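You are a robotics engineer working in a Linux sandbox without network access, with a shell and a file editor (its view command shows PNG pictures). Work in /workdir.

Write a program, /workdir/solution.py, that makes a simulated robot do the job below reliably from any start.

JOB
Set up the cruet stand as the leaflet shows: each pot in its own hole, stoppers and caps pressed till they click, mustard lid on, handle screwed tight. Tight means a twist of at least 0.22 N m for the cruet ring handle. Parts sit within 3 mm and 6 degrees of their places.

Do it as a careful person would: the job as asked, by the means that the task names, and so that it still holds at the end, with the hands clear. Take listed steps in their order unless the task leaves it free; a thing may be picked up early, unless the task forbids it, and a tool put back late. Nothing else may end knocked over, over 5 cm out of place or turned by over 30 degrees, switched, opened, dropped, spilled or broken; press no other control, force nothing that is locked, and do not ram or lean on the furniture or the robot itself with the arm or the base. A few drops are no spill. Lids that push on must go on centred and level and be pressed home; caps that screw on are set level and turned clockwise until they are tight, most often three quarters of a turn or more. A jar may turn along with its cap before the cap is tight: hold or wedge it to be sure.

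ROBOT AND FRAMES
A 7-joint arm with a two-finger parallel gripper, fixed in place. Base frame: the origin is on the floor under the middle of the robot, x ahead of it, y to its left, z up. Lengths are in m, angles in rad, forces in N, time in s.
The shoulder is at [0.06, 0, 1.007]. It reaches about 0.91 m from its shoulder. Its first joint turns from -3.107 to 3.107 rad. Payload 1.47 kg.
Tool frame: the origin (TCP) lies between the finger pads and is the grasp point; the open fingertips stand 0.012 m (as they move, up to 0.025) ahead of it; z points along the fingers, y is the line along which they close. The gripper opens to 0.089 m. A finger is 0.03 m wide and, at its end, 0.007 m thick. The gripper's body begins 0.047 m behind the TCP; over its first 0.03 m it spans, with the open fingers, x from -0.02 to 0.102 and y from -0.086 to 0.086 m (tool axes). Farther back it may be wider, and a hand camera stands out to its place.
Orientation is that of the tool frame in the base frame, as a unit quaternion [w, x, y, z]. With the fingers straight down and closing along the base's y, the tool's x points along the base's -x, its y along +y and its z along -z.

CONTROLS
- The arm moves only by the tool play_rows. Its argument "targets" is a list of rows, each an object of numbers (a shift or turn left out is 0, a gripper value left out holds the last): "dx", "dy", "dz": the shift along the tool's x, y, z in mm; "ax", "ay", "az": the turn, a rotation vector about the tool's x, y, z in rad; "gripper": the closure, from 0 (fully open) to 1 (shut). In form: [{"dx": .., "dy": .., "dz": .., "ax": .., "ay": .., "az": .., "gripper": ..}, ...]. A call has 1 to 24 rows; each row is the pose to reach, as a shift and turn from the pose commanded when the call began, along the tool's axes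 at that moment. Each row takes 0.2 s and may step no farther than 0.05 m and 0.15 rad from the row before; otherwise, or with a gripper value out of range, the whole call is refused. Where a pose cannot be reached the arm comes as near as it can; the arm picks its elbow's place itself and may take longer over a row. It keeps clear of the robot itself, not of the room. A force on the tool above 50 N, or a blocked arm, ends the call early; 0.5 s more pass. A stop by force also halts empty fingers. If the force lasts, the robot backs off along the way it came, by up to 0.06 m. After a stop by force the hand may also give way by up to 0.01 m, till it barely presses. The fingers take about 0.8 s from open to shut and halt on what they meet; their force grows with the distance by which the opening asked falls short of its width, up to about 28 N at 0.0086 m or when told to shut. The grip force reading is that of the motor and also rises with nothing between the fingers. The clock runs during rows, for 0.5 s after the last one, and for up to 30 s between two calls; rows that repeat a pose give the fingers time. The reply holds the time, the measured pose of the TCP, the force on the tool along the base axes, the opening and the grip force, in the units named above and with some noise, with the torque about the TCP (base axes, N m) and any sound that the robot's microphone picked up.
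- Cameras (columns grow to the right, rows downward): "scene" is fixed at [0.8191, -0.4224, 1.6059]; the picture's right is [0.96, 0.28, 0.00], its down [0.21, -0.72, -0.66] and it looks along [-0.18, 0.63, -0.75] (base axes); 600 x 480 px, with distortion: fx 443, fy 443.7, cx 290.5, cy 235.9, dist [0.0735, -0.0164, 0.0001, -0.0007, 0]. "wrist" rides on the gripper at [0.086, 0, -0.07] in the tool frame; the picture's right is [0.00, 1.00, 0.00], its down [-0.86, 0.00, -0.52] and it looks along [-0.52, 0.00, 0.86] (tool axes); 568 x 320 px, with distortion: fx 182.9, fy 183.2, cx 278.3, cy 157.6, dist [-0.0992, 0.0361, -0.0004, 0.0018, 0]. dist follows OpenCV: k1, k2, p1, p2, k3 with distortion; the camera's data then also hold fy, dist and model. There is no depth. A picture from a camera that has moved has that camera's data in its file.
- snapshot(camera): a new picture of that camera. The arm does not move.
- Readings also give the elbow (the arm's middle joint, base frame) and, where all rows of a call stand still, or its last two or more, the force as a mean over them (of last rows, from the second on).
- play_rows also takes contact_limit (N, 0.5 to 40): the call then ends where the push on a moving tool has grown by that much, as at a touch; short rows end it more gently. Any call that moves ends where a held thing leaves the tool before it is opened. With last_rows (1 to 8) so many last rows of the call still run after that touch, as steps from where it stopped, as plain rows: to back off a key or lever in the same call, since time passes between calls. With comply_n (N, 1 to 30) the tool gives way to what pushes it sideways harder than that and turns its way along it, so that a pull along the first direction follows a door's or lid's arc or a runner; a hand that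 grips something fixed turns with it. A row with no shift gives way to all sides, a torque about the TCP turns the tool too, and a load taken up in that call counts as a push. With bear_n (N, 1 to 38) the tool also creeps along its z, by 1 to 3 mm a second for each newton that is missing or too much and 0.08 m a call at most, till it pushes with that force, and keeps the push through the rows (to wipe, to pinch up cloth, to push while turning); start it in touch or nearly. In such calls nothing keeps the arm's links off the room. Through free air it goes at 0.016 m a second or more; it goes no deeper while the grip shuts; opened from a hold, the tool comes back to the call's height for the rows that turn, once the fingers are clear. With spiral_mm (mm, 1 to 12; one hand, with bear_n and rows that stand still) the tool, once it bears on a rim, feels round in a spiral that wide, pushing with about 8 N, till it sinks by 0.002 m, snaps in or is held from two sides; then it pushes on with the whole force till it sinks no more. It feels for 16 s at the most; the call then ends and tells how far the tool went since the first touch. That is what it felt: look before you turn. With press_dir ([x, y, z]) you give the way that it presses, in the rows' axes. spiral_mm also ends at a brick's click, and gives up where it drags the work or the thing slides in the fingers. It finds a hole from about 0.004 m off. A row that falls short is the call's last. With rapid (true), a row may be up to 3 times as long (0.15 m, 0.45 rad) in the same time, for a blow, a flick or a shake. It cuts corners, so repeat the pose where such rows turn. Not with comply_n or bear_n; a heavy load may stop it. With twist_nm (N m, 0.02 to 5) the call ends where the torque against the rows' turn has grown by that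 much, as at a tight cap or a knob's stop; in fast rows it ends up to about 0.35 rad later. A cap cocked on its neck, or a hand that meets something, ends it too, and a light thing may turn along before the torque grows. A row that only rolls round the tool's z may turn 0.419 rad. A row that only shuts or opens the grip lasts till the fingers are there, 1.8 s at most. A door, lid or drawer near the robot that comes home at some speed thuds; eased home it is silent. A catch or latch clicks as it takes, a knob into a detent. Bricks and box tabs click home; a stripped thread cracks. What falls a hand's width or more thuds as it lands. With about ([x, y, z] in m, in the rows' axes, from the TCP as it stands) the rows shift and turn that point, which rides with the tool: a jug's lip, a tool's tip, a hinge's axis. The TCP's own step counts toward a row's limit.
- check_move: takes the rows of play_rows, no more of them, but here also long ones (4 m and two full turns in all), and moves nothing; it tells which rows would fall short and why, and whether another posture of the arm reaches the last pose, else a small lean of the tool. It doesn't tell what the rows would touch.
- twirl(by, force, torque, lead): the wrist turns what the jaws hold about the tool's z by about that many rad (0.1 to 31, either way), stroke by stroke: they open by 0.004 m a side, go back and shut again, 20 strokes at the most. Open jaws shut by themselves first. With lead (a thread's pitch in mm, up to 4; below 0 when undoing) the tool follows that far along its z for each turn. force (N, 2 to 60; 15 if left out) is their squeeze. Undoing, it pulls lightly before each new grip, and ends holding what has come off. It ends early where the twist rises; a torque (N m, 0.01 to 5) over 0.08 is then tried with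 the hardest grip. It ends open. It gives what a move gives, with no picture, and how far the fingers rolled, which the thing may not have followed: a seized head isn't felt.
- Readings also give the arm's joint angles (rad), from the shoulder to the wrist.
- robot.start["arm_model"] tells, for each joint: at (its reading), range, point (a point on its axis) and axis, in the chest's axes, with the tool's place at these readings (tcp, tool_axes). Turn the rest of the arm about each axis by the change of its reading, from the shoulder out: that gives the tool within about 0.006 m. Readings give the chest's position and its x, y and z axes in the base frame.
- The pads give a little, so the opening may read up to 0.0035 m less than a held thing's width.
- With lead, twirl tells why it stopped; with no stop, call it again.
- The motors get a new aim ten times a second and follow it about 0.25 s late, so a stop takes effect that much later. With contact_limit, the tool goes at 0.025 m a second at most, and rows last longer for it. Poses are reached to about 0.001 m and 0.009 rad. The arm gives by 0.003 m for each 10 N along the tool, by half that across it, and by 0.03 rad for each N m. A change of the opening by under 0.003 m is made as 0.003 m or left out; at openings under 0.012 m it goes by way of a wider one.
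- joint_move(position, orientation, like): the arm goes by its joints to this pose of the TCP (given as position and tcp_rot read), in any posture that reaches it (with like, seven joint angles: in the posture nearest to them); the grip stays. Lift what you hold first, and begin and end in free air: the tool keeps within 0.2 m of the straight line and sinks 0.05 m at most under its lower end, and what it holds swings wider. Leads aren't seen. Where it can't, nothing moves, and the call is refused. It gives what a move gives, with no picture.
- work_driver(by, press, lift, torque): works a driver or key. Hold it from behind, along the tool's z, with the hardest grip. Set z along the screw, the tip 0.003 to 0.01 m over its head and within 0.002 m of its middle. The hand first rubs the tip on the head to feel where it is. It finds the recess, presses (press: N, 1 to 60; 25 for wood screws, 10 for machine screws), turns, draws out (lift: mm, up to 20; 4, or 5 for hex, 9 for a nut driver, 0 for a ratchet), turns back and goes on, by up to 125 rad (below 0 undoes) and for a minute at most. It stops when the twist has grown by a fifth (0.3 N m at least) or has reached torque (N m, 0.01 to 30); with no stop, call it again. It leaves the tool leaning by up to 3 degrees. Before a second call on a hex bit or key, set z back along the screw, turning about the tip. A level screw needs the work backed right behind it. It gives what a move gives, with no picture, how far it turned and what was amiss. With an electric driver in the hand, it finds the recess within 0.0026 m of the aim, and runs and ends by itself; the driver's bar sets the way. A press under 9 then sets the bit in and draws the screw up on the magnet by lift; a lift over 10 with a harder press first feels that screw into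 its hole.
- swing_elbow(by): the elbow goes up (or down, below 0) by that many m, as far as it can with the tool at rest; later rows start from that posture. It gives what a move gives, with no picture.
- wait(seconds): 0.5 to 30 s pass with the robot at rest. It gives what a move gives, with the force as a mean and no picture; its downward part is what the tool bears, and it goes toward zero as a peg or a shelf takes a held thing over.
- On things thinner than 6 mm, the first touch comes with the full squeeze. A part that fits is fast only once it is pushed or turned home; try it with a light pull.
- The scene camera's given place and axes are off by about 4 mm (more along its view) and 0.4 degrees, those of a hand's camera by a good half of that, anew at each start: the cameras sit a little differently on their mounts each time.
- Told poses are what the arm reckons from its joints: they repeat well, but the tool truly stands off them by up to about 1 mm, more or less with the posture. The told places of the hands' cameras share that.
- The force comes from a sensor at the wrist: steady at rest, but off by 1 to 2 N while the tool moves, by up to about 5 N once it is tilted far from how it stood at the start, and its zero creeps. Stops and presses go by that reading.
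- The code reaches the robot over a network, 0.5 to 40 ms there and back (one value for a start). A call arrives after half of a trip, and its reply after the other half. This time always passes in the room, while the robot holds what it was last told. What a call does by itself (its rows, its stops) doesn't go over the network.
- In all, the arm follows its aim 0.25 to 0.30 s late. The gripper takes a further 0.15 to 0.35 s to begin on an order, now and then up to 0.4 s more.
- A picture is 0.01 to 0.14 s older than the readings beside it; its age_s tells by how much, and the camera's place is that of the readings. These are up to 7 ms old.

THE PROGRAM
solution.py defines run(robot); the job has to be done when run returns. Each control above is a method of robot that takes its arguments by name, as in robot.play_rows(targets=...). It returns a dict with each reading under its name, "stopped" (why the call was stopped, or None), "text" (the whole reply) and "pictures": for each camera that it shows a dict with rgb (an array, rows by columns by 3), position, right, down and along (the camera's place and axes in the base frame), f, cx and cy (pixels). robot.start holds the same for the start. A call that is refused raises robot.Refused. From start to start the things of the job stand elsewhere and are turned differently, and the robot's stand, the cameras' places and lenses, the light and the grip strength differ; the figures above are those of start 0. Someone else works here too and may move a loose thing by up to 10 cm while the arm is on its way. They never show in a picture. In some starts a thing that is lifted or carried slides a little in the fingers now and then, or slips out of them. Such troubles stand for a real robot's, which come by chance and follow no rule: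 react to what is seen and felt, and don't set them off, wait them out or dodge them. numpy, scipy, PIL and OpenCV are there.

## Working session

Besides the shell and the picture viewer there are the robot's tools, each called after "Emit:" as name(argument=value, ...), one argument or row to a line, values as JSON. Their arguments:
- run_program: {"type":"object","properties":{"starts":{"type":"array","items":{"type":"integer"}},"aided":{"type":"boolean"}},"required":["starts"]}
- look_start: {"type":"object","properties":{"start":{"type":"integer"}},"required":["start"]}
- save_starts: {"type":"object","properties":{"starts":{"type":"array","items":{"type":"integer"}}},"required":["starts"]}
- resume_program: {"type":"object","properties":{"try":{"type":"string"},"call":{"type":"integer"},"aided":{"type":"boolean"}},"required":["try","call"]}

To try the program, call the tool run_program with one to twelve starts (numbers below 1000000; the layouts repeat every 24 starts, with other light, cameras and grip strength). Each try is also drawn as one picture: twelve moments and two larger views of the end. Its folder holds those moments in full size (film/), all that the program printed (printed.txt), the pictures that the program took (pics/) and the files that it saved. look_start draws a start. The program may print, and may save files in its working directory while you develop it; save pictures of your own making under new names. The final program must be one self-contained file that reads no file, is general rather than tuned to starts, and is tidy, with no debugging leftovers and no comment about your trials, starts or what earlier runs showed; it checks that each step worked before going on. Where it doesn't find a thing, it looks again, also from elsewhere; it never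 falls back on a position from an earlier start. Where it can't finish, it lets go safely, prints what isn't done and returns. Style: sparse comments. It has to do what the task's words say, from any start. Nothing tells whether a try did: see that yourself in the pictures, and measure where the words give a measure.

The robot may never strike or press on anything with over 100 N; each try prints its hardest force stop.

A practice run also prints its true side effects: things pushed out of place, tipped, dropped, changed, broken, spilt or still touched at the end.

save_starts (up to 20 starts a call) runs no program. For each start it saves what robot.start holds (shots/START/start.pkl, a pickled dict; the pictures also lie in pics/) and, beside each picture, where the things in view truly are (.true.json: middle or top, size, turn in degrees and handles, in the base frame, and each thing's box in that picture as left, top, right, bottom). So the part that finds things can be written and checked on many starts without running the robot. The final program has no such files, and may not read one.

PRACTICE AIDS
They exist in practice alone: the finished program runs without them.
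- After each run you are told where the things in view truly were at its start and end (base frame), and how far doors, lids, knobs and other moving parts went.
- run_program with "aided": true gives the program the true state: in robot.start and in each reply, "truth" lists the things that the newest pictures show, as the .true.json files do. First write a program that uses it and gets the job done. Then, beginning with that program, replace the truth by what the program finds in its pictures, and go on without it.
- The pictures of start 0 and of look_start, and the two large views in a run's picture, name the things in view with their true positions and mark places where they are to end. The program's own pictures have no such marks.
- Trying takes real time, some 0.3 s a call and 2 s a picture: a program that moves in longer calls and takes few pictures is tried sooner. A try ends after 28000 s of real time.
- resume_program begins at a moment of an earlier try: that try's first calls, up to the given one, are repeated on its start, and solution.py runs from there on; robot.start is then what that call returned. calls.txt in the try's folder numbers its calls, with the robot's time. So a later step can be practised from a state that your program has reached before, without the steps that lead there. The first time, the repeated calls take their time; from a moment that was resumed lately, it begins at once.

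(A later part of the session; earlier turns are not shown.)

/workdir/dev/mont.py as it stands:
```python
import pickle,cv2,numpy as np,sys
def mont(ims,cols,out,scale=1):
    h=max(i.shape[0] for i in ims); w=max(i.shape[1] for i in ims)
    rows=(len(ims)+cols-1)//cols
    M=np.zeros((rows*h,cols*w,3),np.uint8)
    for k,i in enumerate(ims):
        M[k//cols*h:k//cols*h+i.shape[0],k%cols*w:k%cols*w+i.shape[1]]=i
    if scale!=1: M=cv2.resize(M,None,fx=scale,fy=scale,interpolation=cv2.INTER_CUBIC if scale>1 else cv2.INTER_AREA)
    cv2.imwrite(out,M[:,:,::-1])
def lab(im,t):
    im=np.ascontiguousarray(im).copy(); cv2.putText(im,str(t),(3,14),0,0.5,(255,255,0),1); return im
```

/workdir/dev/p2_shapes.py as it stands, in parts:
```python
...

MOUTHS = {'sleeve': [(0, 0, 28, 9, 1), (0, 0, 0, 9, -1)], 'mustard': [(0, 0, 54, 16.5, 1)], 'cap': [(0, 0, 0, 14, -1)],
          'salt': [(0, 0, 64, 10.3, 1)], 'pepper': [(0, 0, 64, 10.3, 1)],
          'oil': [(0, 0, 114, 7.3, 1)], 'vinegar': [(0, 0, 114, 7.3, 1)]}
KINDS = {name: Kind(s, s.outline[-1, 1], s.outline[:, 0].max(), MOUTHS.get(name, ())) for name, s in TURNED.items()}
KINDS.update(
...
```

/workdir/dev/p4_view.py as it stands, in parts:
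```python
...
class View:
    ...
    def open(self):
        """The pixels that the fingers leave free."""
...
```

```bash
cd /workdir/dev; cat label.py mk2.py truth.py devlog.py t4.py t3.py
```

```text
"""Renders 3x labels: id (0 other, 1.. CLASSES), +32 mark, 255 ignore"""
from truth import *
from p4_view import *
ID={c:i+1 for i,c in enumerate(CLASSES[:-1])}; ID['rack']=ID['rails']=ID['board']
_rays={}
def all_rays(v):
    key=(round(v.lens[0,0],2),round(v.lens[0,2],2),round(v.dist[0],4))
    if key not in _rays:
        if len(_rays)>1: _rays.clear()
        uv=np.stack(np.meshgrid(np.arange(-1,569),np.arange(-1,ROWS+1)),-1).reshape(-1,2)
        r=v.rays(uv).reshape(ROWS+2,570,3).astype('f')
        _rays[key]=unit(cv2.resize(r,None,fx=3,fy=3,interpolation=cv2.INTER_LINEAR)[3:-3,3:-3]).astype('f')
    return _rays[key]
def trace(th,o,d,grow=0):
    K=KINDS[th.kind]; Ti=inv(th.T); o=apply(Ti,o); c=np.array([0,0,K.height/2])-o
    cw=Ti[:3,:3].T@c; b=d@cw.astype('f'); disc=b*b-c@c+(K.bound+grow+0.002)**2
    idx=np.nonzero((disc>0)&(b+np.sqrt(np.maximum(disc,0))>0))[0]
    out=np.full(len(d),np.inf); mark=np.zeros(len(d),bool)
    if not len(idx): return out,mark
    dl=d[idx]@Ti[:3,:3].T; s=np.sqrt(disc[idx]); t=np.maximum(b[idx]-s,0.01); far=b[idx]+s
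    with np.errstate(all='ignore'):
        z0=(-grow-.001-o[2])/dl[:,2]; z1=(K.height+grow+.001-o[2])/dl[:,2]
    t=np.maximum(t,np.minimum(z0,z1)); far=np.minimum(far,np.maximum(z0,z1))
    act=np.nonzero(t<far)[0]; hit=np.zeros(len(t),bool)
    for k in range(120):
        if not len(act): break
        e=K.shape(o+dl[act]*t[act,None])-grow
        h=e<1e-5; hit[act[h]]=True; t[act]+=np.where(h,0,e+(3e-5 if k<20 else 3e-4))
        act=act[~h&(t[act]<far[act])]
    out[idx[hit]]=t[hit]; p=o+dl[hit]*t[hit,None]
    if th.kind in('rack','rails'): m=p[:,2]>0.0085
    else:
        m=np.zeros(len(p),bool)
        for x,y,z,r,f in K.marks: m|=(np.hypot(p[:,0]-x*MM,p[:,1]-y*MM)<r*MM)&(np.abs(p[:,2]-z*MM)<0.0004)
    mark[idx[hit]]=m
    return out,mark
def shade(things,o,d):
    best=np.full(len(d),np.inf); ids=np.zeros(len(d),np.uint8)
    for th,grow in things:
        t,m=trace(th,o,d,grow); w=t<best; best[w]=t[w]
        ids[w]=255 if grow else ID[th.kind]+32*m[w]
    return ids
def render(v,things,rgb):
    """things: (Thing, grow); grow>0 marks an ignored hull"""
    R=all_rays(v); T=v.T; Rm=T[:3,:3].T.astype('f'); o=T[:3,3]
    ids=shade(things,o,R[1::3,1::3].reshape(-1,3)@Rm).reshape(ROWS,568)
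    k=np.ones((3,3),np.uint8); edge=cv2.dilate(ids,k)!=cv2.erode(ids,k)
    big=np.repeat(np.repeat(ids,3,0),3,1); e3=np.repeat(np.repeat(edge,3,0),3,1)
    big[e3]=shade(things,o,R[e3]@Rm)
    g=rgb[:ROWS].max(2); dark=g<0.33*np.percentile(g,90)
    hand=~v.open; other=hand&cv2.erode(dark.astype(np.uint8),k).astype(bool)&(((ids&31)<=ID['leaflet'])|(cv2.erode(hand.astype(np.uint8),np.ones((13,13)))>0)&((ids&31)!=ID['pepper'])&(ids!=255))
    big[np.repeat(np.repeat(hand,3,0),3,1)]=255; big[np.repeat(np.repeat(other,3,0),3,1)]=0
    return big
PAL=np.zeros((256,3),np.uint8); PAL[1:15]=[(60,90,160),(200,200,200),(120,120,120),(170,110,50),(0,255,255),(255,220,0),(255,140,0),(255,255,255),(130,0,200),(255,0,255),(0,200,0),(255,0,0),(255,170,170),(0,120,255)]; PAL[33:47]=PAL[1:15]//2+[0,100,0]; PAL[255]=(40,0,0)
def overlay(rgb,big):
    im=cv2.resize(rgb[:ROWS],None,fx=3,fy=3,interpolation=cv2.INTER_CUBIC); k=np.ones((2,2),np.uint8)
    e=cv2.dilate(big,k)!=cv2.erode(big,k); im[e]=(0,255,0); im[big==255]=im[big==255]*.7+np.array([60,0,0]); return im
KINDS['blob']=Kind(lambda p:norm(p),0,0.0)
def truth_thing(k,t):
    """(Thing, exact?) from a truth record"""
    k={'gboard':'rails','pboard':'rack'}.get(k,k); c=np.array(t['centre'],float); R=rot(UP*t['yaw']*DEG); ok=True
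    if k=='handle': R=R@rot([t['tilt']*DEG,0,0]); ok=abs(t['foot_top_z'][1]-t['foot_top_z'][0]-0.025-0.125*abs(R[2,2]))<0.004 and t['tilt']>60 or t['tilt']==0
    elif t['tilt']>=179: R=R@rot([np.pi,0,0])
    elif t['tilt']>1: ok=False
    if k in('foot','rack','rails','leaflet'): c[2]=TABLE+KINDS[k].height/2
    if k=='gallery': c=c+R[:,1]*MM
    return Thing(k,frame(R,c-R[:,2]*KINDS[k].height/2)),ok
from label import *
from p5_fit import *
import glob,sys,time,copy
def oriented(k,t):
    c=np.array(t['centre'],float); ct=np.cos(t['tilt']*DEG); E=t['foot_top_z'][1]-t['foot_top_z'][0]; out=[]; b=np.arccos(abs(ct))*.9999
    for be in b*np.sin(np.linspace(-1,1,61)*np.pi/2):
        for sg in (1,-1):
            R=rot(UP*t['yaw']*DEG)@rot([0,be,0])@rot([sg*np.arccos(np.clip(ct/np.cos(be),-1,1)),0,0])
            if abs(np.abs(R[2])@t['size']-E)>0.003 or k=='handle' and (sg<0 and ct<.5 or abs(be)>.6): continue
            if any(norm(o.T[:3,:3]-R).max()<.03 if k in('handle','gallery') else norm(o.axis-R[:,2])<.03 for o in out): continue
            out.append(Thing(k,frame(R,c-R[:,2]*KINDS[k].height/2+R[:,1]*MM*(k=='gallery'))))
    return out
def instances(S):
    inst={}; last=S[-1]['seen']; skip=set()
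    for i,s in enumerate(S):
        seen=dict(S[8]['seen'] if i<8 else s['seen'])
        for k in('gboard','pboard','leaflet','rack','rails'):
            if k in last: seen[k]=last[k]
        for k,v in seen.items():
            for t in v:
                for key,e in inst.items():
                    if key[0]==k and np.abs(np.subtract(key[1],t['centre'])).max()<0.0011 and abs(key[2]-t['tilt'])<2: e['idx'].append(i); break
                else: inst[(k,tuple(t['centre']),t['tilt'])]=dict(k=k,t=t,idx=[i])
    for e in inst.values():
        if e['idx'][0]>0: skip|={e['idx'][0]}
        if e['idx'][-1]<len(S)-1: skip|={e['idx'][-1]}
        e['th'],e['ok']=truth_thing(e['k'],e['t'])
    return list(inst.values()),skip
def useful(th,V,idx,n):
    sc=[]
    for i in idx:
        uv,ins=V[i].project(th.middle[None]); d=norm(th.middle-V[i].T[:3,3])
        if V[i].share(th.label,uv,ins)[1][0]: sc.append((d*(1+(norm(uv[0]-[284,140])/200)**2),i))
    return [V[i] for d,i in sorted(sc)[:n]]
if __name__=='__main__':
  net=Segmenter(pickle.load(open(sys.argv[1],'rb')))
  for r in sorted(glob.glob('../runs/011_start[371]*')+glob.glob('../runs/012_start*'))[int(sys.argv[2])::2]:
    S=pickle.load(open(r+'/shots.pkl','rb')); name=r.split('/')[-1]; t0=time.time(); mount=np.eye(4)
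    V=[View(s,net(s['rgb'][:ROWS]),s['T'],s['width'],mount) for s in S]; I,skip=instances(S); I=[e for e in I if len(e['idx'])>1]
    for e in I: e['idx']=[i for i in e['idx'] if i not in skip]; e['T0']=e['th'].T
    oth=lambda e:[o['th'] for o in I if o is not e and len(set(o['idx'])&set(e['idx']))>len(e['idx'])/2]
    def edges(e,lee,n=14):
        E=Edges(e['th'],useful(e['th'],V,e['idx'],n*(2 if e['k'] in('foot','gallery') else 1)),oth(e),np.array(lee),most=60); E.anchor=e['T0']; return E
    def lee(e):
        if e['ok'] and e['k']!='handle': return [4e-4,4e-4,2e-4,.002,.002,.006] if e['k']!='leaflet' else [1e-3]*3+[.01]*3
        return [4e-4]*3+([.03,.03,.03] if e['t']['tilt']<88 else [.01,.01,.01])
    for sc in ((8,6,4,3),(2,1.5,1.2)):
        fit([E for E in (edges(e,lee(e)) for e in I if e['ok'] and e['k'] not in('leaflet',)) if len(E.own)],sc,mount)
    msg=[]
    for e in I:
        if not e['ok']:
            k=e['th'].kind; views=useful(e['th'],V,e['idx'],10); H=oriented(k,e['t'])
            if not H or not views: msg.append(f'NONE {k}'); continue
            P=Patch(H[0],views,oth(e),40); sc=np.array([P.agreement(h) for h in H]); b=H[sc.argmax()]
            far=[s for s,h in zip(sc,H) if angle_between(h.axis*[1,1,0],b.axis*[1,1,0])>1.4]
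            e['th']=b; e['T0']=b.T; e.update({'done':1} if sc.max()>.45 or e['t']['tilt']>85 else {}); msg.append('%s/%d %.2f(%.2f)'%(k,e['t']['tilt'],sc.max(),max(far+[0])))
    Es=[E for E in (edges(e,lee(e)) for e in I if e['ok'] or 'done' in e) if len(E.own)]; fit(Es,(3,2,1.5,1.2),mount)
    print(name,np.round(mount[:3,3]*1e3,1),np.round(rotvec(mount[:3,:3])*1e3,1),'med %.2f'%np.median(np.abs(np.concatenate([E.miss for E in Es]))),*msg,flush=True)
    own=[]
    for i,(s,v) in enumerate(zip(S,V)):
        f=f'../data/{name}_{i:03d}.lab.png'
        if i in skip:
            if os.path.exists(f): os.remove(f)
            own.append(None); continue
        here=[e for e in I if i in e['idx']]
        if len(sys.argv)>3:
            v.told=v.T; v.mount=np.eye(4); ths=[e['th'] for e in here]
            Es=[E for E in (Edges(Thing(t.kind,t.T),[v],[o for o in ths if o is not t],np.full(6,1e-6),most=60) for t in ths if t.kind!='leaflet') if len(E.own)]
            if Es: fit(Es,(2,1.5,1.2),v.mount,slack=[3e-4]*3+[.0015]*3)
        own.append(v.mount.copy())
        cv2.imwrite(f,render(v,[(e['th'],0) if e['ok'] or 'done' in e else (Thing('blob',frame(p=e['t']['centre'])),KINDS[e['th'].kind].bound+.003) for e in here],s['rgb']))
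    pickle.dump(dict(mount=mount,own=own,I=[dict(k=e['th'].kind,T=e['th'].T,T0=e['T0'],t=e['t'],idx=e['idx']) for e in I]),open(r+'/fitted.pkl','wb'))
from p3_arm import *
import pickle
NAMES={'cruet stand foot':'foot','cruet spacer sleeve':'sleeve','cruet gallery plate':'gallery','stoneware oil cruet':'oil','stoneware vinegar cruet':'vinegar','china salt pot':'salt','china pepper pot':'pepper','stoneware mustard pot':'mustard','mustard pot lid':'lid','cruet stopper':'stopper','shaker cap':'cap','cruet ring handle':'handle','cruet gallery board':'rails','cruet pot board':'rack','cruet stand leaflet':'leaflet'}
def quat_pose(r):
    w,x,y,z=r['tcp_rot']; return frame(Rotation.from_quat([x,y,z,w]).as_matrix(),r['position'])
import os,sys,time,numpy as np
np.set_printoptions(precision=4,suppress=True,linewidth=220)
_f=None
def log(*a):
    global _f
    if _f is None: _f=open('log.txt','a',buffering=1) if '/runs/' in os.getcwd() else sys.stdout
    print(*a,file=_f)
def log_reply(name,args,r):
    extra=[l[:160] for l in r['text'].split('\n') if not l.startswith(('clock','position','tcp_rot','ft_force','moment','gripper_w','grasp_f','joint','elbow','chest','mean'))]
    a={k:v for k,v in args.items() if k not in('targets','position','orientation','like')}
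    if 'targets' in args: a['n']=len(args['targets']); a['to']=[round(v,3 if k[0] in 'ag' else 1) for k,v in args['targets'][-1].items()]
    if 'like' in args:
        d=np.abs(np.array(args['like'])-r['joint angles']).max()
        if d>0.1: a['offlike']=round(d,2)
    log('    .',r['clock'],name,a,r['position'],r['ft_force'],r['gripper_width'],*extra)
from label import *
from p5_fit import *
import glob,sys,time
net=Segmenter(pickle.load(open(sys.argv[1],'rb')))
for r in sorted(glob.glob('../runs/011_start[371]*')+glob.glob('../runs/012_start*'))[int(sys.argv[2])::int(sys.argv[3])]:
    S=pickle.load(open(r+'/shots.pkl','rb')); F=pickle.load(open(r+'/fitted.pkl','rb')); t0=time.time(); mount=np.eye(4)
    V=[View(s,net(s['rgb'][:ROWS]),s['T'],s['width'],mount) for s in S[:6]]
    I=[Thing(e['k'],e['T']) for e in F['I'] if 2 in e['idx']]
    low=Votes(V,np.array([.5,.2]),.6,.12); found=[]; msg=[]
    for kinds,n in [(['foot'],1),(['leaflet'],1),(['rack'],1),(['rails'],1),(['gallery'],1)]+[([k],2 if k in('cap','stopper') else 1) for k in list(TURNED)+['handle']]:
        res=[identify(kinds,T,V,found) for T in low.spots(kinds[0],n+1)]; res.sort(key=lambda p:-p[1]); found+=[t for t,a in res[:n]]
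        for j,(t,a) in enumerate(res):
            c=[o for o in I if o.kind==t.kind]
            if not c: msg.append(f'{t.kind}? {a:.2f}'); continue
            o=min(c,key=lambda o:norm(o.middle-t.middle)); ang=angle_between(o.axis,t.axis) if KINDS[t.kind].bound<.1 else norm(rotvec((inv(o.T)@t.T)[:3,:3]))
            msg.append('%s %.2f %.0fmm %.0fd'%(t.kind,a,norm(o.middle-t.middle)*1e3,ang/DEG) if j<n else '(%.2f)'%a)
        if kinds==['foot']: fit([Edges(found[0],V,[],FLAT)],(3,2,1.5,1.2),mount); msg.append(str(np.round((mount-F['mount'])[:3,3]*1e3,1)))
    print(r[8:],'%.0fs'%(time.time()-t0),' | '.join(msg),flush=True)
from label import *
from mont import *
import glob,sys
# close-up crops per class with label outlines
kinds=sys.argv[1].split(','); rng=np.random.default_rng(int(sys.argv[2])); n=int(sys.argv[3])
fs=sorted(glob.glob('../data/*.lab.png')); ims=[]
for k in kinds:
    got=0
    for f in rng.permutation(fs):
        big=cv2.imread(f,0); m=((big&31)==ID[k])&(big!=255)
        if m.sum()<9*{'sleeve':900,'cap':700,'stopper':500,'lid':800}.get(k,1800): continue
        v,u=np.nonzero(m); c=[int(np.median(u)),int(np.median(v))]; h=int(max(np.ptp(u),np.ptp(v))*.6)
        if h>200: continue
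        im=cv2.imread(f[:-8]+'.png'); g=(255*(im/255.)**.7).astype(np.uint8)
        o=overlay(g,big); r=cv2.resize(g[:ROWS],None,fx=3,fy=3,interpolation=cv2.INTER_CUBIC)
        for x in (r,o): ims.append(cv2.resize(cv2.getRectSubPix(x,(2*h,2*h),tuple(c)),(220,220)))
        got+=1
        if got==n: break
mont(ims,8,'../view/a.png')
```

```bash
cd /workdir/dev; cat train.py e4.py e5.py
```

```text
import os,sys
os.environ['OPENBLAS_NUM_THREADS']='1'; os.environ['OMP_NUM_THREADS']='1'
import numpy as np,cv2,glob,pickle,time,multiprocessing as mp
from scipy.linalg.blas import sgemm
cv2.setNumThreads(0)
NC=15; CH=(24,32,48,48); CROP=96; F=np.float32
def shapes():
    L=[(3,3,12,CH[0]),(3,3,CH[0],CH[0])]
    for a,b in zip(CH,CH[1:]): L+=[(4*a,b),(3,3,b,b),(3,3,b,b)]
    for a,b in list(zip(CH,CH[1:]))[::-1]: L+=[(b,4*a),(3,3,a,a)]
    return L+[(3,3,CH[0],CH[0]),(CH[0],4*(NC+1))]
def views(flat):
    out=[];i=0
    for s in shapes():
        n=int(np.prod(s)); out.append((flat[i:i+n].reshape(s),flat[i+n:i+n+s[-1]])); i+=n+s[-1]
    return out
NP=sum(int(np.prod(s))+s[-1] for s in shapes())
def fold(x):
    n,h,w,c=x.shape; return x.reshape(n,h//2,2,w//2,2,c).transpose(0,1,3,2,4,5).reshape(n,h//2,w//2,4*c)
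def unfold(x):
    n,h,w,c=x.shape; return x.reshape(n,h,w,2,2,c//4).transpose(0,1,3,2,4,5).reshape(n,2*h,2*w,c//4)
def padflat(x):
    n,h,w,c=x.shape; m=w+2; P=np.zeros((n*(h+1)*(w+1)+2*m,c),F); P[m:-m].reshape(n,h+1,w+1,c)[:,:h,:w]=x; return P
def shiftconv(P,W,shape,flip=False):
    n,h,w,_=shape; m=w+2; M=len(P)-2*m; out=np.empty((M,W.shape[2 if flip else 3]),F)
    for k in range(9):
        i,j=divmod(k,3); o=((i-1)*(w+1)+j-1)*(-1 if flip else 1)+m
        sgemm(1.0,W[i,j].T,P[o:o+M].T,beta=float(k>0),c=out.T,overwrite_c=1,trans_a=flip)
    return out.reshape(n,h+1,w+1,-1)[:,:h,:w]
class Tape:
    def __init__(s,W,G): s.W,s.G,s.i,s.saved=W,G,0,[]
    def conv(s,x):
        w,b=s.W[s.i]; s.i+=1; P=padflat(x); y=shiftconv(P,w,x.shape)+b; np.maximum(y,0,out=y); s.saved.append((P,y)); return y
    def mix(s,x):
        w,b=s.W[s.i]; s.i+=1; s.saved.append(x); y=x.reshape(-1,x.shape[-1])@w; y+=b; return y.reshape(x.shape[:3]+(-1,))
    def bconv(s,g,need=True):
        s.i-=1; w,b=s.W[s.i]; gw,gb=s.G[s.i]; P,y=s.saved.pop(); D=padflat(g*(y>0)); wd=g.shape[2]; m=wd+2; M=len(P)-2*m; d=D[m:-m]
        gb+=np.ones(M,F)@d
        for k in range(9):
            i,j=divmod(k,3); o=(i-1)*(wd+1)+j-1+m; gw[i,j]+=P[o:o+M].T@d
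        if need: return shiftconv(D,w,g.shape,True)
    def bmix(s,g):
        s.i-=1; w,b=s.W[s.i]; gw,gb=s.G[s.i]; x=s.saved.pop(); d=g.reshape(-1,g.shape[-1]); gw+=x.reshape(len(d),-1).T@d; gb+=np.ones(len(d),F)@d
        return (d@w.T).reshape(x.shape)
def step(W,G,x,lab,wt):
    """lab: (n,h/2,w/2,4,9) sub-pixel ids, wt: (n,h/2,w/2,4)"""
    t=Tape(W,G); x=t.conv(t.conv(fold(x))); sk=[]
    for _ in range(3): sk.append(x); x=t.mix(fold(x)); x=x+t.conv(t.conv(x))
    while sk: x=unfold(t.mix(x))+sk.pop(); x=x+t.conv(x)
    y=t.mix(t.conv(x)); shp=y.shape; y=np.ascontiguousarray(y.reshape(-1,NC+1).T); lab=lab.reshape(-1,9); wt=wt.ravel(); N=len(wt)
    z=y[:NC]; z-=z.max(0); np.maximum(z,-40,out=z); np.exp(z,out=z); z/=z.sum(0); y[NC]=0.5+0.5*np.tanh(y[NC]/2)
    ar=np.arange(N); c=np.minimum(lab[:,4]&31,NC-1); loss=float(wt@-np.log(z[c,ar]+1e-7))
    mixed=np.nonzero((lab!=lab[:,4:5]).any(1)&(wt>0))[0]; pure=np.ones(N,F); pure[mixed]=0
    z[c,ar]-=pure; y[NC]-=pure*(lab[:,4]>=32)
    for k in range(9): l=lab[mixed,k]; z[l&31,mixed]-=1/9; y[NC,mixed]-=(l>=32)/9
    sq=float((y[:,mixed]**2).sum()); y*=wt; y[np.abs(y)<1e-9]=0
    g=t.bconv(t.bmix(np.ascontiguousarray(y.T).reshape(shp)))
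    for _ in range(3): g=g+t.bconv(g); sk.append(g); g=t.bmix(fold(g))
    for _ in range(3): g=g+t.bconv(t.bconv(g)); g=unfold(t.bmix(g))+sk.pop()
    t.bconv(t.bconv(g),False)
    return np.array([loss,wt.sum(),sq,len(mixed)])
PICK=np.array([0,.3,.3,1.2,1.2,1.5,1,1.2,1.2,1.2,1.6,.9,.9,1.6,1.8])
def crops(files,rng,per=6):
    while True:
        f=files[rng.integers(len(files))]; im=cv2.imread(f); big=cv2.imread(f[:-4]+'.lab.png',0); ids=big[1::3,1::3]; H,Wd=ids.shape
        cls=np.where(ids==255,0,ids&31).astype(np.uint8); cnt=np.bincount(cls.ravel(),minlength=NC); pr=PICK*np.minimum(1,cnt/150)*(1+(cnt>900)*.6)+1e-6
        for _ in range(per):
            if rng.random()<.75 and pr.max()>.01:
                v,u=np.nonzero(cls==rng.choice(NC,p=pr/pr.sum()))
                if not len(v): continue
                k=rng.integers(len(v)); cu,cv=u[k]+rng.uniform(-22,22),v[k]+rng.uniform(-22,22)
            else: cu,cv=rng.uniform(0,Wd),rng.uniform(0,H)
            if rng.random()<.35:
                sc=np.exp(rng.uniform(-.5,.25)); a=rng.uniform(0,6.3); M=sc*np.array([[np.cos(a),-np.sin(a)],[np.sin(a),np.cos(a)]]); o=np.array([cu,cv])-M@[47.5,47.5]
                x=cv2.warpAffine(im,np.c_[M,o],(CROP,CROP),flags=cv2.INTER_CUBIC|cv2.WARP_INVERSE_MAP,borderMode=cv2.BORDER_REFLECT)
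                l=cv2.warpAffine(big,np.c_[M,3*o+1-M@[1,1]],(3*CROP,3*CROP),flags=cv2.INTER_NEAREST|cv2.WARP_INVERSE_MAP,borderValue=255)
            else:
                u0,v0=int(np.clip(cu-48,0,Wd-CROP)),int(np.clip(cv-48,0,H-CROP)); x=im[v0:v0+CROP,u0:u0+CROP]; l=big[3*v0:3*(v0+CROP),3*u0:3*(u0+CROP)]
                if rng.random()<.5: x,l=x[:,::-1],l[:,::-1]
                if rng.random()<.6: k=rng.integers(4); x,l=np.rot90(x,k),np.rot90(l,k)
            x=np.ascontiguousarray(x).astype(F); l=np.ascontiguousarray(l)
            if rng.random()<.35: x=cv2.GaussianBlur(x,(0,0),rng.uniform(.3,.9))
            elif rng.random()<.15: x=np.maximum(x+(x-cv2.GaussianBlur(x,(0,0),1))*rng.uniform(0,.8),0)
            sat=np.exp(rng.normal(0,.12)); M=np.diag(np.exp(rng.normal(0,.05,3)+rng.normal(0,.035)*np.array([1,0,-1])+rng.normal(0,.17)))@(sat*np.eye(3)+(1-sat)/3)
            x=np.maximum(cv2.transform(x,M),0)
            if rng.random()<.25: x*=np.exp(cv2.resize((rng.normal(0,.15,(3,3,1))+rng.normal(0,.06,(3,3,1))*[1,0,-.7]).astype(F),(CROP,CROP),interpolation=cv2.INTER_CUBIC))
            x=128*(x/128)**F(np.exp(rng.normal(0,.09)))
            if rng.random()<.5: x+=rng.standard_normal((CROP,CROP,3 if rng.random()<.5 else 1),F)*F(rng.uniform(0,4))
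            x=np.sqrt(np.clip(x,0,255))/3-F(3.3)
            c=np.ascontiguousarray(l[1::3,1::3]); ign=cv2.dilate(l,np.ones((3,3),np.uint8))[1::3,1::3]==255
            p=np.where((c==255)|((c&31)<3),0,c).astype(np.uint8); k=np.ones((5,5),np.uint8); near=cv2.dilate(p,k)!=cv2.erode(p,k)
            wt=np.where(ign,0,np.where(near,4,np.where((p&31)>4,2,1))).astype(F)
            yield x,fold(l.reshape(CROP,3,CROP,3).transpose(0,2,1,3).reshape(1,CROP,CROP,9))[0],fold(wt[None,...,None])[0]
def work(me,nw,files,flat,grads,bar,steps,lr0,out):
    rng=np.random.default_rng(int(time.time())+me); src=crops(files,rng); buf=[next(src) for _ in range(300)]
    W=views(flat); G=views(grads[me]); m=np.zeros(NP,F); v=np.zeros(NP,F); m2=np.zeros(NP,F); st=0; t0=time.time(); decay=np.zeros(NP,F)
    for w,b in views(decay): w[:]=0.03
    for it in range(1,steps+1):
        grads[me]=0
        for _ in range(8//nw):
            B=[]
            for _ in range(2): k=rng.integers(len(buf)); B.append(buf[k]); buf[k]=next(src)
            st=st+step(W,G,*map(np.stack,zip(*B)))
        bar.wait(); g=grads.sum(0)/F(16*CROP*CROP); bar.wait()
        n=np.sqrt(g@g); ref=n if it==1 else .98*ref+.02*min(n,3*ref); g*=F(min(1,2*ref/n))
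        m+=F(.1)*(g-m); v+=F(.01)*(g*g-v); lr=lr0*min(1,it/200)*min(1,(1.005-it/steps)/.6)
        upd=(m/F(1-.9**it))/(np.sqrt(v/F(1-.99**it))+F(1e-8)); m2+=F(.05)*(g-m2)
        for (u,_),(n_,_) in list(zip(views(upd),views(F(.95)*m2+F(.05)*g)))[:-1]:
            X=n_.reshape(-1,n_.shape[-1]); tr=X.shape[0]>X.shape[1]; X=X.T if tr else X; X=X/(np.linalg.norm(X)+F(1e-12))
            for _ in range(5): A=X@X.T; X=F(3.4445)*X+(F(-4.775)*A+F(2.0315)*(A@A))@X
            u[:]=((X.T if tr else X)*F(.25*np.sqrt(X.shape[1]))).reshape(u.shape)
        flat-=F(lr)*(upd+decay*flat)
        if me==0 and (it%500==0 or it==steps):
            print(it,'loss %.4f edge %.4f'%(st[0]/st[1],st[2]/st[3]),'%.0fs'%(time.time()-t0),flush=True); st=0
            pickle.dump([(w.copy(),b.copy()) for w,b in W],open(out+'.tmp','wb')); os.replace(out+'.tmp',out)
if __name__=='__main__':
    out,steps,lr0,nw=sys.argv[1],int(sys.argv[2]),float(sys.argv[3]),int(sys.argv[4]); rng=np.random.default_rng(0)
    flat=np.zeros(NP,F)
    for k,(w,b) in enumerate(views(flat)): w[:]=rng.normal(0,np.sqrt((1.3 if w.ndim==4 else .6)/np.prod(w.shape[:-1])),w.shape)
    if len(sys.argv)>5:
        for (w,b),(w0,b0) in zip(views(flat),pickle.load(open(sys.argv[5],'rb'))): w[:]=w0; b[:]=b0
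    files=[f for f in glob.glob('/workdir/data/*.png') if not f.endswith('.lab.png') and os.path.exists(f[:-4]+'.lab.png')]; print(NP,'params',len(files),'pictures',flush=True)
    grads=np.frombuffer(mp.RawArray('f',nw*NP),F).reshape(nw,NP); bar=mp.Barrier(nw)
    P=[mp.Process(target=work,args=(i,nw,files,flat,grads,bar,steps,lr0,out)) for i in range(nw)]
    [p.start() for p in P]; [p.join() for p in P]
from truth import *
def ball(r): return Kind(lambda p: norm(p-[0,0,r])-r,2*r,r)
for k in list(TURNED)+['handle']: KINDS['~'+k]=ball(KINDS[k].bound)
KINDS['slab']=Kind(lambda p: box(p,(0,0,100),(2000,2000,100)),0.2,3)
def run(robot):
    rng=np.random.default_rng(int(os.getcwd().split('start')[-1]))
    things=[Thing('slab',frame(p=[0,0,TABLE]))]; A=Arm(robot,things); seen={}; shots=[]
    def upd(tr):
        new={}
        for t in tr:
            if t['name'] in NAMES: new.setdefault(NAMES[t['name']],[]).append(t)
        for k,v in new.items():
            if k in('cap','stopper') and len(v)==1 and len(seen.get(k,[]))==2:
                i=np.argmin([norm(np.subtract(t['centre'],v[0]['centre'])) for t in seen[k]]); seen[k][i]=v[0]
            elif k in('cap','stopper') and len(v)==1 and len(seen.get(k,[]))==1 and norm(np.subtract(seen[k][0]['centre'],v[0]['centre']))>0.02: seen[k].append(v[0])
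            else: seen[k]=v
    def world():
        out=[]
        for k,v in seen.items():
            for t in v:
                c=np.array(t['centre']); R=rot(UP*t['yaw']*DEG)
                if k in('gboard','pboard'): out.append(Thing('board',frame(R,[c[0],c[1],TABLE+0.012])))
                elif k in('foot','gallery','leaflet') or t['tilt']<2: out.append(Thing(k,frame(R,c-UP*KINDS[k].height/2)))
                else: out.append(Thing('~'+k,frame(p=c-UP*KINDS[k].bound)))
        if 'leaflet' not in seen:
            c=np.array(seen['gboard'][0]['centre'])+[.145,.19,0] if 'gboard' in seen else np.array(seen['gallery'][0]['centre'])+[.08,.16,0]
            for s in (-.03,.03): out.append(Thing('leaflet',frame(rot(-UP*45*DEG),[c[0]+s,c[1]-s,TABLE])))
        things[:]=out
    def snap(tag):
        s=robot.snapshot(camera='wrist'); d=dict(s['pictures']['wrist']); upd(s['truth'])
        d.update(tag=tag,T=A.T.copy(),q=A.q.copy(),width=A.width,truth=s['truth'],seen={k:list(v) for k,v in seen.items()}); shots.append(d)
    upd(robot.start['truth'])
    T=A.T.copy(); T[2,3]=max(T[2,3],1.09); A.line(T)
    for az,side in [(a,-1) for a in (85,55,25)]+[(a,1) for a in (-20,10,40)]:
        az=(az+rng.uniform(-4,4))*DEG
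        A.travel(frame(tool_rot(az+side*np.pi/2,-10*DEG),[0.06,0,1.12]+0.53*level(np.array(az)))); snap('survey')
    for x,y,z,yw,tl in ((.42,.22,1.07,0,10),(.5,.15,1.06,45,10),(.55,.2,1.05,50,15)):
        try: A.travel(frame(tool_rot(yw*DEG,tl*DEG),[x,y,z])); snap('leaflet')
        except Trouble as e: log(e)
        if 'leaflet' in seen: break
    world()
    targets=[t for t in things if t.kind not in('board','leaflet')]; targets+=[t for t in targets if t.kind=='foot']
    targets.sort(key=lambda t:-heading(t.middle))
    p=robot.start['pictures']['wrist']; M=inv(quat_pose(robot.start))@frame(np.array([p['right'],p['down'],p['along']]).T,p['position'])
    for t in targets:
        if rng.random()<0.6: A.grip(rng.choice([0.0888,0.0888,0.07,0.058,0.05,0.042,0.035,0.02]))
        big=t.kind in('foot','gallery'); dirs=[]
        for j in range(4):
            n=60; d=(rng.uniform(0.17,0.28) if big else (0.22,0.17,0.14,0.13)[j]*rng.uniform(.85,1.15))+np.abs(rng.normal(0,0.03,n))
            tilt=rng.choice([0,0,0,-25,-12,12,25,42])*DEG+rng.normal(0,.15,n)*(rng.random(n)<.6); tilt[-15:]=rng.uniform(.3,.8,15)
            R=np.array([tool_rot(y,tl) for y,tl in zip(rng.uniform(0,7,n),tilt)])
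            ray=unit(np.c_[rng.normal(0,.2,n),rng.uniform(-.4,.25,n),np.ones(n)])
            T=frame(R,t.middle-(R@apply(M,ray*d[:,None])[...,None])[...,0])
            q,ok=A.chain.postures(T); ok&=A.gaps(q,A.body())>0.022
            v=unit(t.middle-(T@M)[:,:3,3])
            cost=np.abs(q-A.q).max(1)*.5+rng.random(n)+np.where(ok,0,99)+np.arange(n)//45*1.0+d*4
            for u in dirs: cost+=2*(angle_between(v,u)<.5)
            i=np.argmin(cost)
            if not ok[i]: log('no view',t.kind); continue
            try: A.travel(T[i],q[i])
            except Trouble as e:
                log('TROUBLE',e); print('trouble',e)
                if 'stopped' in str(e): pickle.dump(shots,open('shots.pkl','wb')); return
                continue
            dirs.append(v[i]); snap(t.kind); world()
    pickle.dump(shots,open('shots.pkl','wb'))
import os,pickle
from p2_shapes import *
import kin0
NAMES={'cruet stand foot':'foot','cruet spacer sleeve':'sleeve','cruet gallery plate':'gallery','stoneware oil cruet':'oil','stoneware vinegar cruet':'vinegar','china salt pot':'salt','china pepper pot':'pepper','stoneware mustard pot':'mustard','mustard pot lid':'lid','cruet stopper':'stopper','shaker cap':'cap','cruet ring handle':'handle','cruet gallery board':'gboard','cruet pot board':'pboard','cruet stand leaflet':'leaflet'}
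def run(robot):
    start=int(os.getcwd().split('start')[-1])
    A=kin0.Arm(robot); lf=open('log.txt','w',buffering=1)
    def log(*a): print(*a,file=lf)
    def brief(tag,r):
        extra=[l for l in r['text'].split('\n') if not l.startswith(('clock','position','tcp_rot','ft_force','moment','gripper_w','grasp_f','joint','elbow','chest','mean'))]
        log(tag,r['clock'],r['position'],r['ft_force'],r['moment'],r['gripper_width'],[e[:150] for e in extra])
    th={}
    def upd(tr):
        new={}
        for t in tr: new.setdefault(NAMES[t['name']],[]).append(t)
        for k,v in new.items():
            if k not in('cap','stopper') or k not in th: th[k]=v
        return new
    upd(robot.start['truth']); C=lambda k,i=0: np.array(th[k][i]['centre'])
    def report(k):
        n=upd(A.snap('wrist',k+' done')['truth']); log('   TRUTH',k,[(t['centre'],t['yaw'],t['tilt']) for t in n.get(k,[])])
    def go(T):
        q,e=A.kin.solve(T)
        try:
            t0=A.r['clock'];q0=A.q;A.jmove(T); log('  jm %.1fs dq %.2f err'%(A.r['clock']-t0,np.abs(A.q-q0).max()),np.round(A.q-q,2)) if np.abs(A.q-q).max()>0.05 else 0
        except robot.Refused: log('refused',np.round(A.q,2),np.round(q,2)); A.move(T)
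    def pick(k,c,yaw,z,w):
        R=tool_rot(yaw)
        go(frame(R,[c[0],c[1],max(z+0.09,0.95)])); A.grip(w)
        A.move(frame(R,[c[0],c[1],z+0.05])); A.snap('wrist',k+' pre')
        A.move(frame(R,[c[0],c[1],z]),step=0.015); A.move(frame(R,[c[0],c[1],z]))
        r=A.grip(0.0); brief(k+' grasp',r); off=A.T[:3,3]-c
        A.move(frame(R,[c[0],c[1],0.99])); A.snap('wrist',k+' held')
        return R.T@off*[1,0,1]
    def put(k,g,yaw,off,rise,w,limit=5,press=False,err=0):
        R=tool_rot(yaw); p=g+R@off+err*1e-3*np.array([0.6,0.8,0])
        go(frame(R,[p[0],p[1],max(0.99,p[2]+rise+0.03)])); A.snap('wrist',k+' over')
        T=frame(R,p+UP*(rise+0.004)); A.move(T); A.move(T); A.snap('wrist',k+' above')
        log(k,'aim',np.round(p,4))
        r=A.move(frame(R,p-UP*0.002),step=0.003,contact_limit=limit); brief(k+' down',r)
        if A.T[2,3]>p[2]+(0.005 if press else 0.003):
            A.snap('wrist',k+' stuck')
            r=A.take(robot.play_rows(targets=[{}]*3,bear_n=8,spiral_mm=5)); brief(k+' spiral',r)
            T=A.T.copy();T[2,3]=p[2]-0.002
            r=A.move(T,step=0.003,contact_limit=limit,comply_n=2); brief(k+' down2',r)
        if press:
            T=A.T.copy();T[2,3]-=0.02
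            r=A.move(T,step=0.002,contact_limit=30); brief(k+' push',r)
        A.snap('wrist',k+' in')
        r=A.grip(w); brief(k+' open',r)
        top=A.T.copy()
        A.move(shifted(A.T,UP*0.06)); report(k)
        if press:
            A.grip(0.0)
            A.move(frame(R,[g[0],g[1],g[2]+0.024+0.025]))
            r=A.move(frame(R,[g[0],g[1],g[2]+0.01]),step=0.002,contact_limit=40); brief(k+' press',r)
            A.move(shifted(A.T,UP*0.07)); A.grip(w); report(k)
        T=A.T.copy();T[2,3]=0.99;A.move(T); A.save()
    if start==2:
        cam=robot.start['pictures']['scene']
        d=unit(unit(np.array([0.06,0,1.1])-cam['position'])*0.45+cam['along']); P=cam['position']+0.26*d
        for k,i,yaw,z,w in (('mustard',0,0.0,0.805,0.07),('stopper',0,1.5,0.791,0.05)):
            c=C(k,i)
            pick(k,c,yaw,z,w); H=A.T.copy()
            go(frame(tool_rot(0.8),[0.35,0.25,1.0]));go(frame(tool_rot(0.0),[0.42,0.0,1.15]))
            z0=unit(np.cross(d,UP)); z0*=np.sign(z0@(P-np.array([0.06,0,1.0])))
            for j,lean in enumerate((0,0.7,1.3,0,-0.8)):
                zz=unit(z0*np.cos(lean)-d*np.sin(lean)); x=unit(d-zz*(d@zz)); T=frame(np.c_[x,np.cross(zz,x),zz],P-zz*0.03)
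                go(T) if j==0 else A.move(T)
                A.take(robot.wait(seconds=0.5)); A.snap('scene',k)
            go(frame(tool_rot(0.0),[0.42,0.0,1.15]));go(frame(tool_rot(0.8),[0.35,0.25,1.0]));go(H)
            A.move(frame(H[:3,:3],[c[0],c[1],z]),step=0.02);A.grip(w);A.move(H);A.save()
        return
    err=0
    fy=np.radians(th['foot'][0]['yaw']); F=frame(rot(UP*fy),C('foot')*[1,1,0]+UP*TABLE)
    G=lambda x,y,z: apply(F,np.array([x,y,z])*MM)
    for _ in range(3):
        off=pick('sleeve',C('sleeve'),0.0,0.782,0.05); brief('lifted',A.r); A.take(robot.wait(seconds=1)); brief('w',A.r)
        if A.r['gripper_width']>0.02: break
        report('sleeve')
    put('sleeve',G(0,0,36),0.3,off,0.078,0.045,err=err)
    gy=np.radians(th['gallery'][0]['yaw'])
    off=pick('gallery',C('gallery'),gy+np.pi/2,0.795,0.05); put('gallery',G(0,0,65),fy+np.pi/2,off,0.05,0.045,err=err)
    # handle
    t=th['handle'][0]; hd=np.radians(t['yaw']-90); ti=np.radians(t['tilt']); a=level(hd)*np.sin(ti)+UP*np.cos(ti)
    base=C('handle')-a*0.0625
    y=level(hd+np.pi/2); b=np.cross(y,a); b*=-np.sign(b[2]); al=np.radians(40)
    z=-a*np.cos(al)+b*np.sin(al); x=np.cross(y,z)
    if x[2]<0: x,y=-x,-y
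    R=np.c_[x,y,z]; corner=R@np.array([-0.015,0,0.025]); p=base+a*0.052; p[2]=TABLE+0.002; p=p-corner
    T=frame(R,p); go(shifted(T,UP*0.15)); A.grip(0.035); A.move(shifted(T,UP*0.04)); A.snap('wrist','handle pre')
    r=A.move(T,step=0.005,contact_limit=5); brief('handle at',r); brief('handle grasp',A.grip(0))
    H=inv(A.T)@frame(swing(UP,a),base); H[1,3]=0
    A.move(shifted(A.T,UP*0.2)); A.snap('wrist','handle held')
    best=None
    for ang in np.arange(0,360,5)*DEG:
        T=frame(rot(UP*ang),G(0,0,80))@inv(H); s=T[:3,2]@F[:3,1]
        if best is None or s>best[0]: best=(s,T)
    T=shifted(best[1],err*1e-3*np.array([0.6,0.8,0])); log('handle aim',T[:3,3])
    go(shifted(T,UP*0.12)); A.snap('wrist','handle over');A.move(shifted(T,UP*0.024));A.move(shifted(T,UP*0.024)); A.snap('wrist','handle above'); A.snap('scene')
    r=A.move(shifted(T,-UP*0.002),step=0.003,contact_limit=5); brief('handle down',r); report('handle')
    A.grip(0.03); report('handle')
    A.move(A.T@frame(p=[0,0,-0.06])); A.move(shifted(A.T,UP*0.12)); report('handle');A.snap('scene'); A.save()
    t=th['handle'][0]; R=tool_rot(np.radians(t['yaw'])); c=C('handle')
    if np.cos(np.radians(t['yaw'])-0.5)<0: R=tool_rot(np.radians(t['yaw'])+np.pi)
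    go(frame(R,c+UP*0.14)); A.snap('wrist','handle top'); A.move(frame(R,c+UP*0.062),step=0.01,contact_limit=5); brief('ring',A.grip(0)); report('handle')
    A.snap('scene'); log('MARK')
    for i in range(2):
        r=A.take(robot.twirl(by=8,force=28,torque=0.35,lead=2)); brief('twirl',r); report('handle'); report('gallery'); report('foot')
    A.grip(0.04); A.move(shifted(A.T,UP*0.08)); report('handle'); report('foot'); A.snap('scene'); A.save()
```

View /workdir/start0/pics/000_scene.png

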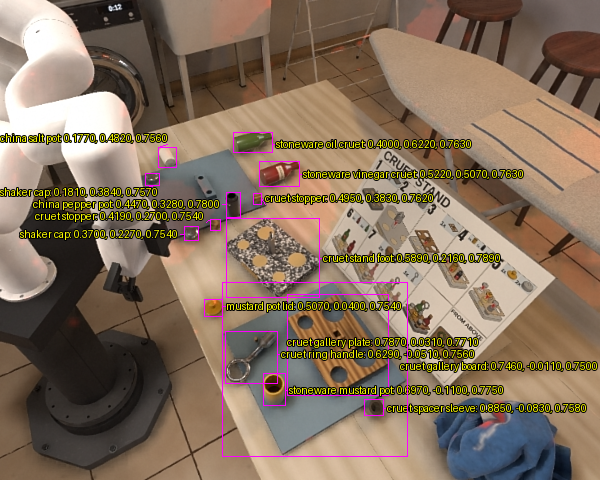

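```bash
cd /workdir/dev; python3 - <<'E'
import re
s=open('p2_shapes.py').read()
s=s.replace("""MOUTHS = {'sleeve': [(0, 0, 28, 9, 1), (0, 0, 0, 9, -1)], 'mustard': [(0, 0, 54, 16.5, 1)], 'cap': [(0, 0, 0, 14, -1)],
          'salt': [(0, 0, 64, 10.3, 1)], 'pepper': [(0, 0, 64, 10.3, 1)],
          'oil': [(0, 0, 114, 7.3, 1)], 'vinegar': [(0, 0, 114, 7.3, 1)]}""","""ENDS = {'sleeve': [(0, 0, 28, 9, 1), (0, 0, 0, 9, -1)], 'mustard': [(0, 0, 54, 16.5, 1)], 'lid': [(0, 0, 22, 7.8, 1)],
        'cap': [(0, 0, 17.3, 10, 1)], 'stopper': [(0, 0, 28, 6, 1)],
        'salt': [(0, 0, 64, 10.3, 1)], 'pepper': [(0, 0, 64, 10.3, 1)],
        'oil': [(0, 0, 114, 7.3, 1)], 'vinegar': [(0, 0, 114, 7.3, 1)]}""").replace("MOUTHS.get","ENDS.get")
open('p2_shapes_try.py','w').write(s)
E
grep -n "MOUTHS" *.py | head; python3 t3.py cap,stopper,lid 1 8
```

```text
p2_shapes.py:75:MOUTHS = {'sleeve': [(0, 0, 28, 9, 1), (0, 0, 0, 9, -1)], 'mustard': [(0, 0, 54, 16.5, 1)], 'cap': [(0, 0, 0, 14, -1)],
p2_shapes.py:78:KINDS = {name: Kind(s, s.outline[-1, 1], s.outline[:, 0].max(), MOUTHS.get(name, ())) for name, s in TURNED.items()}
```

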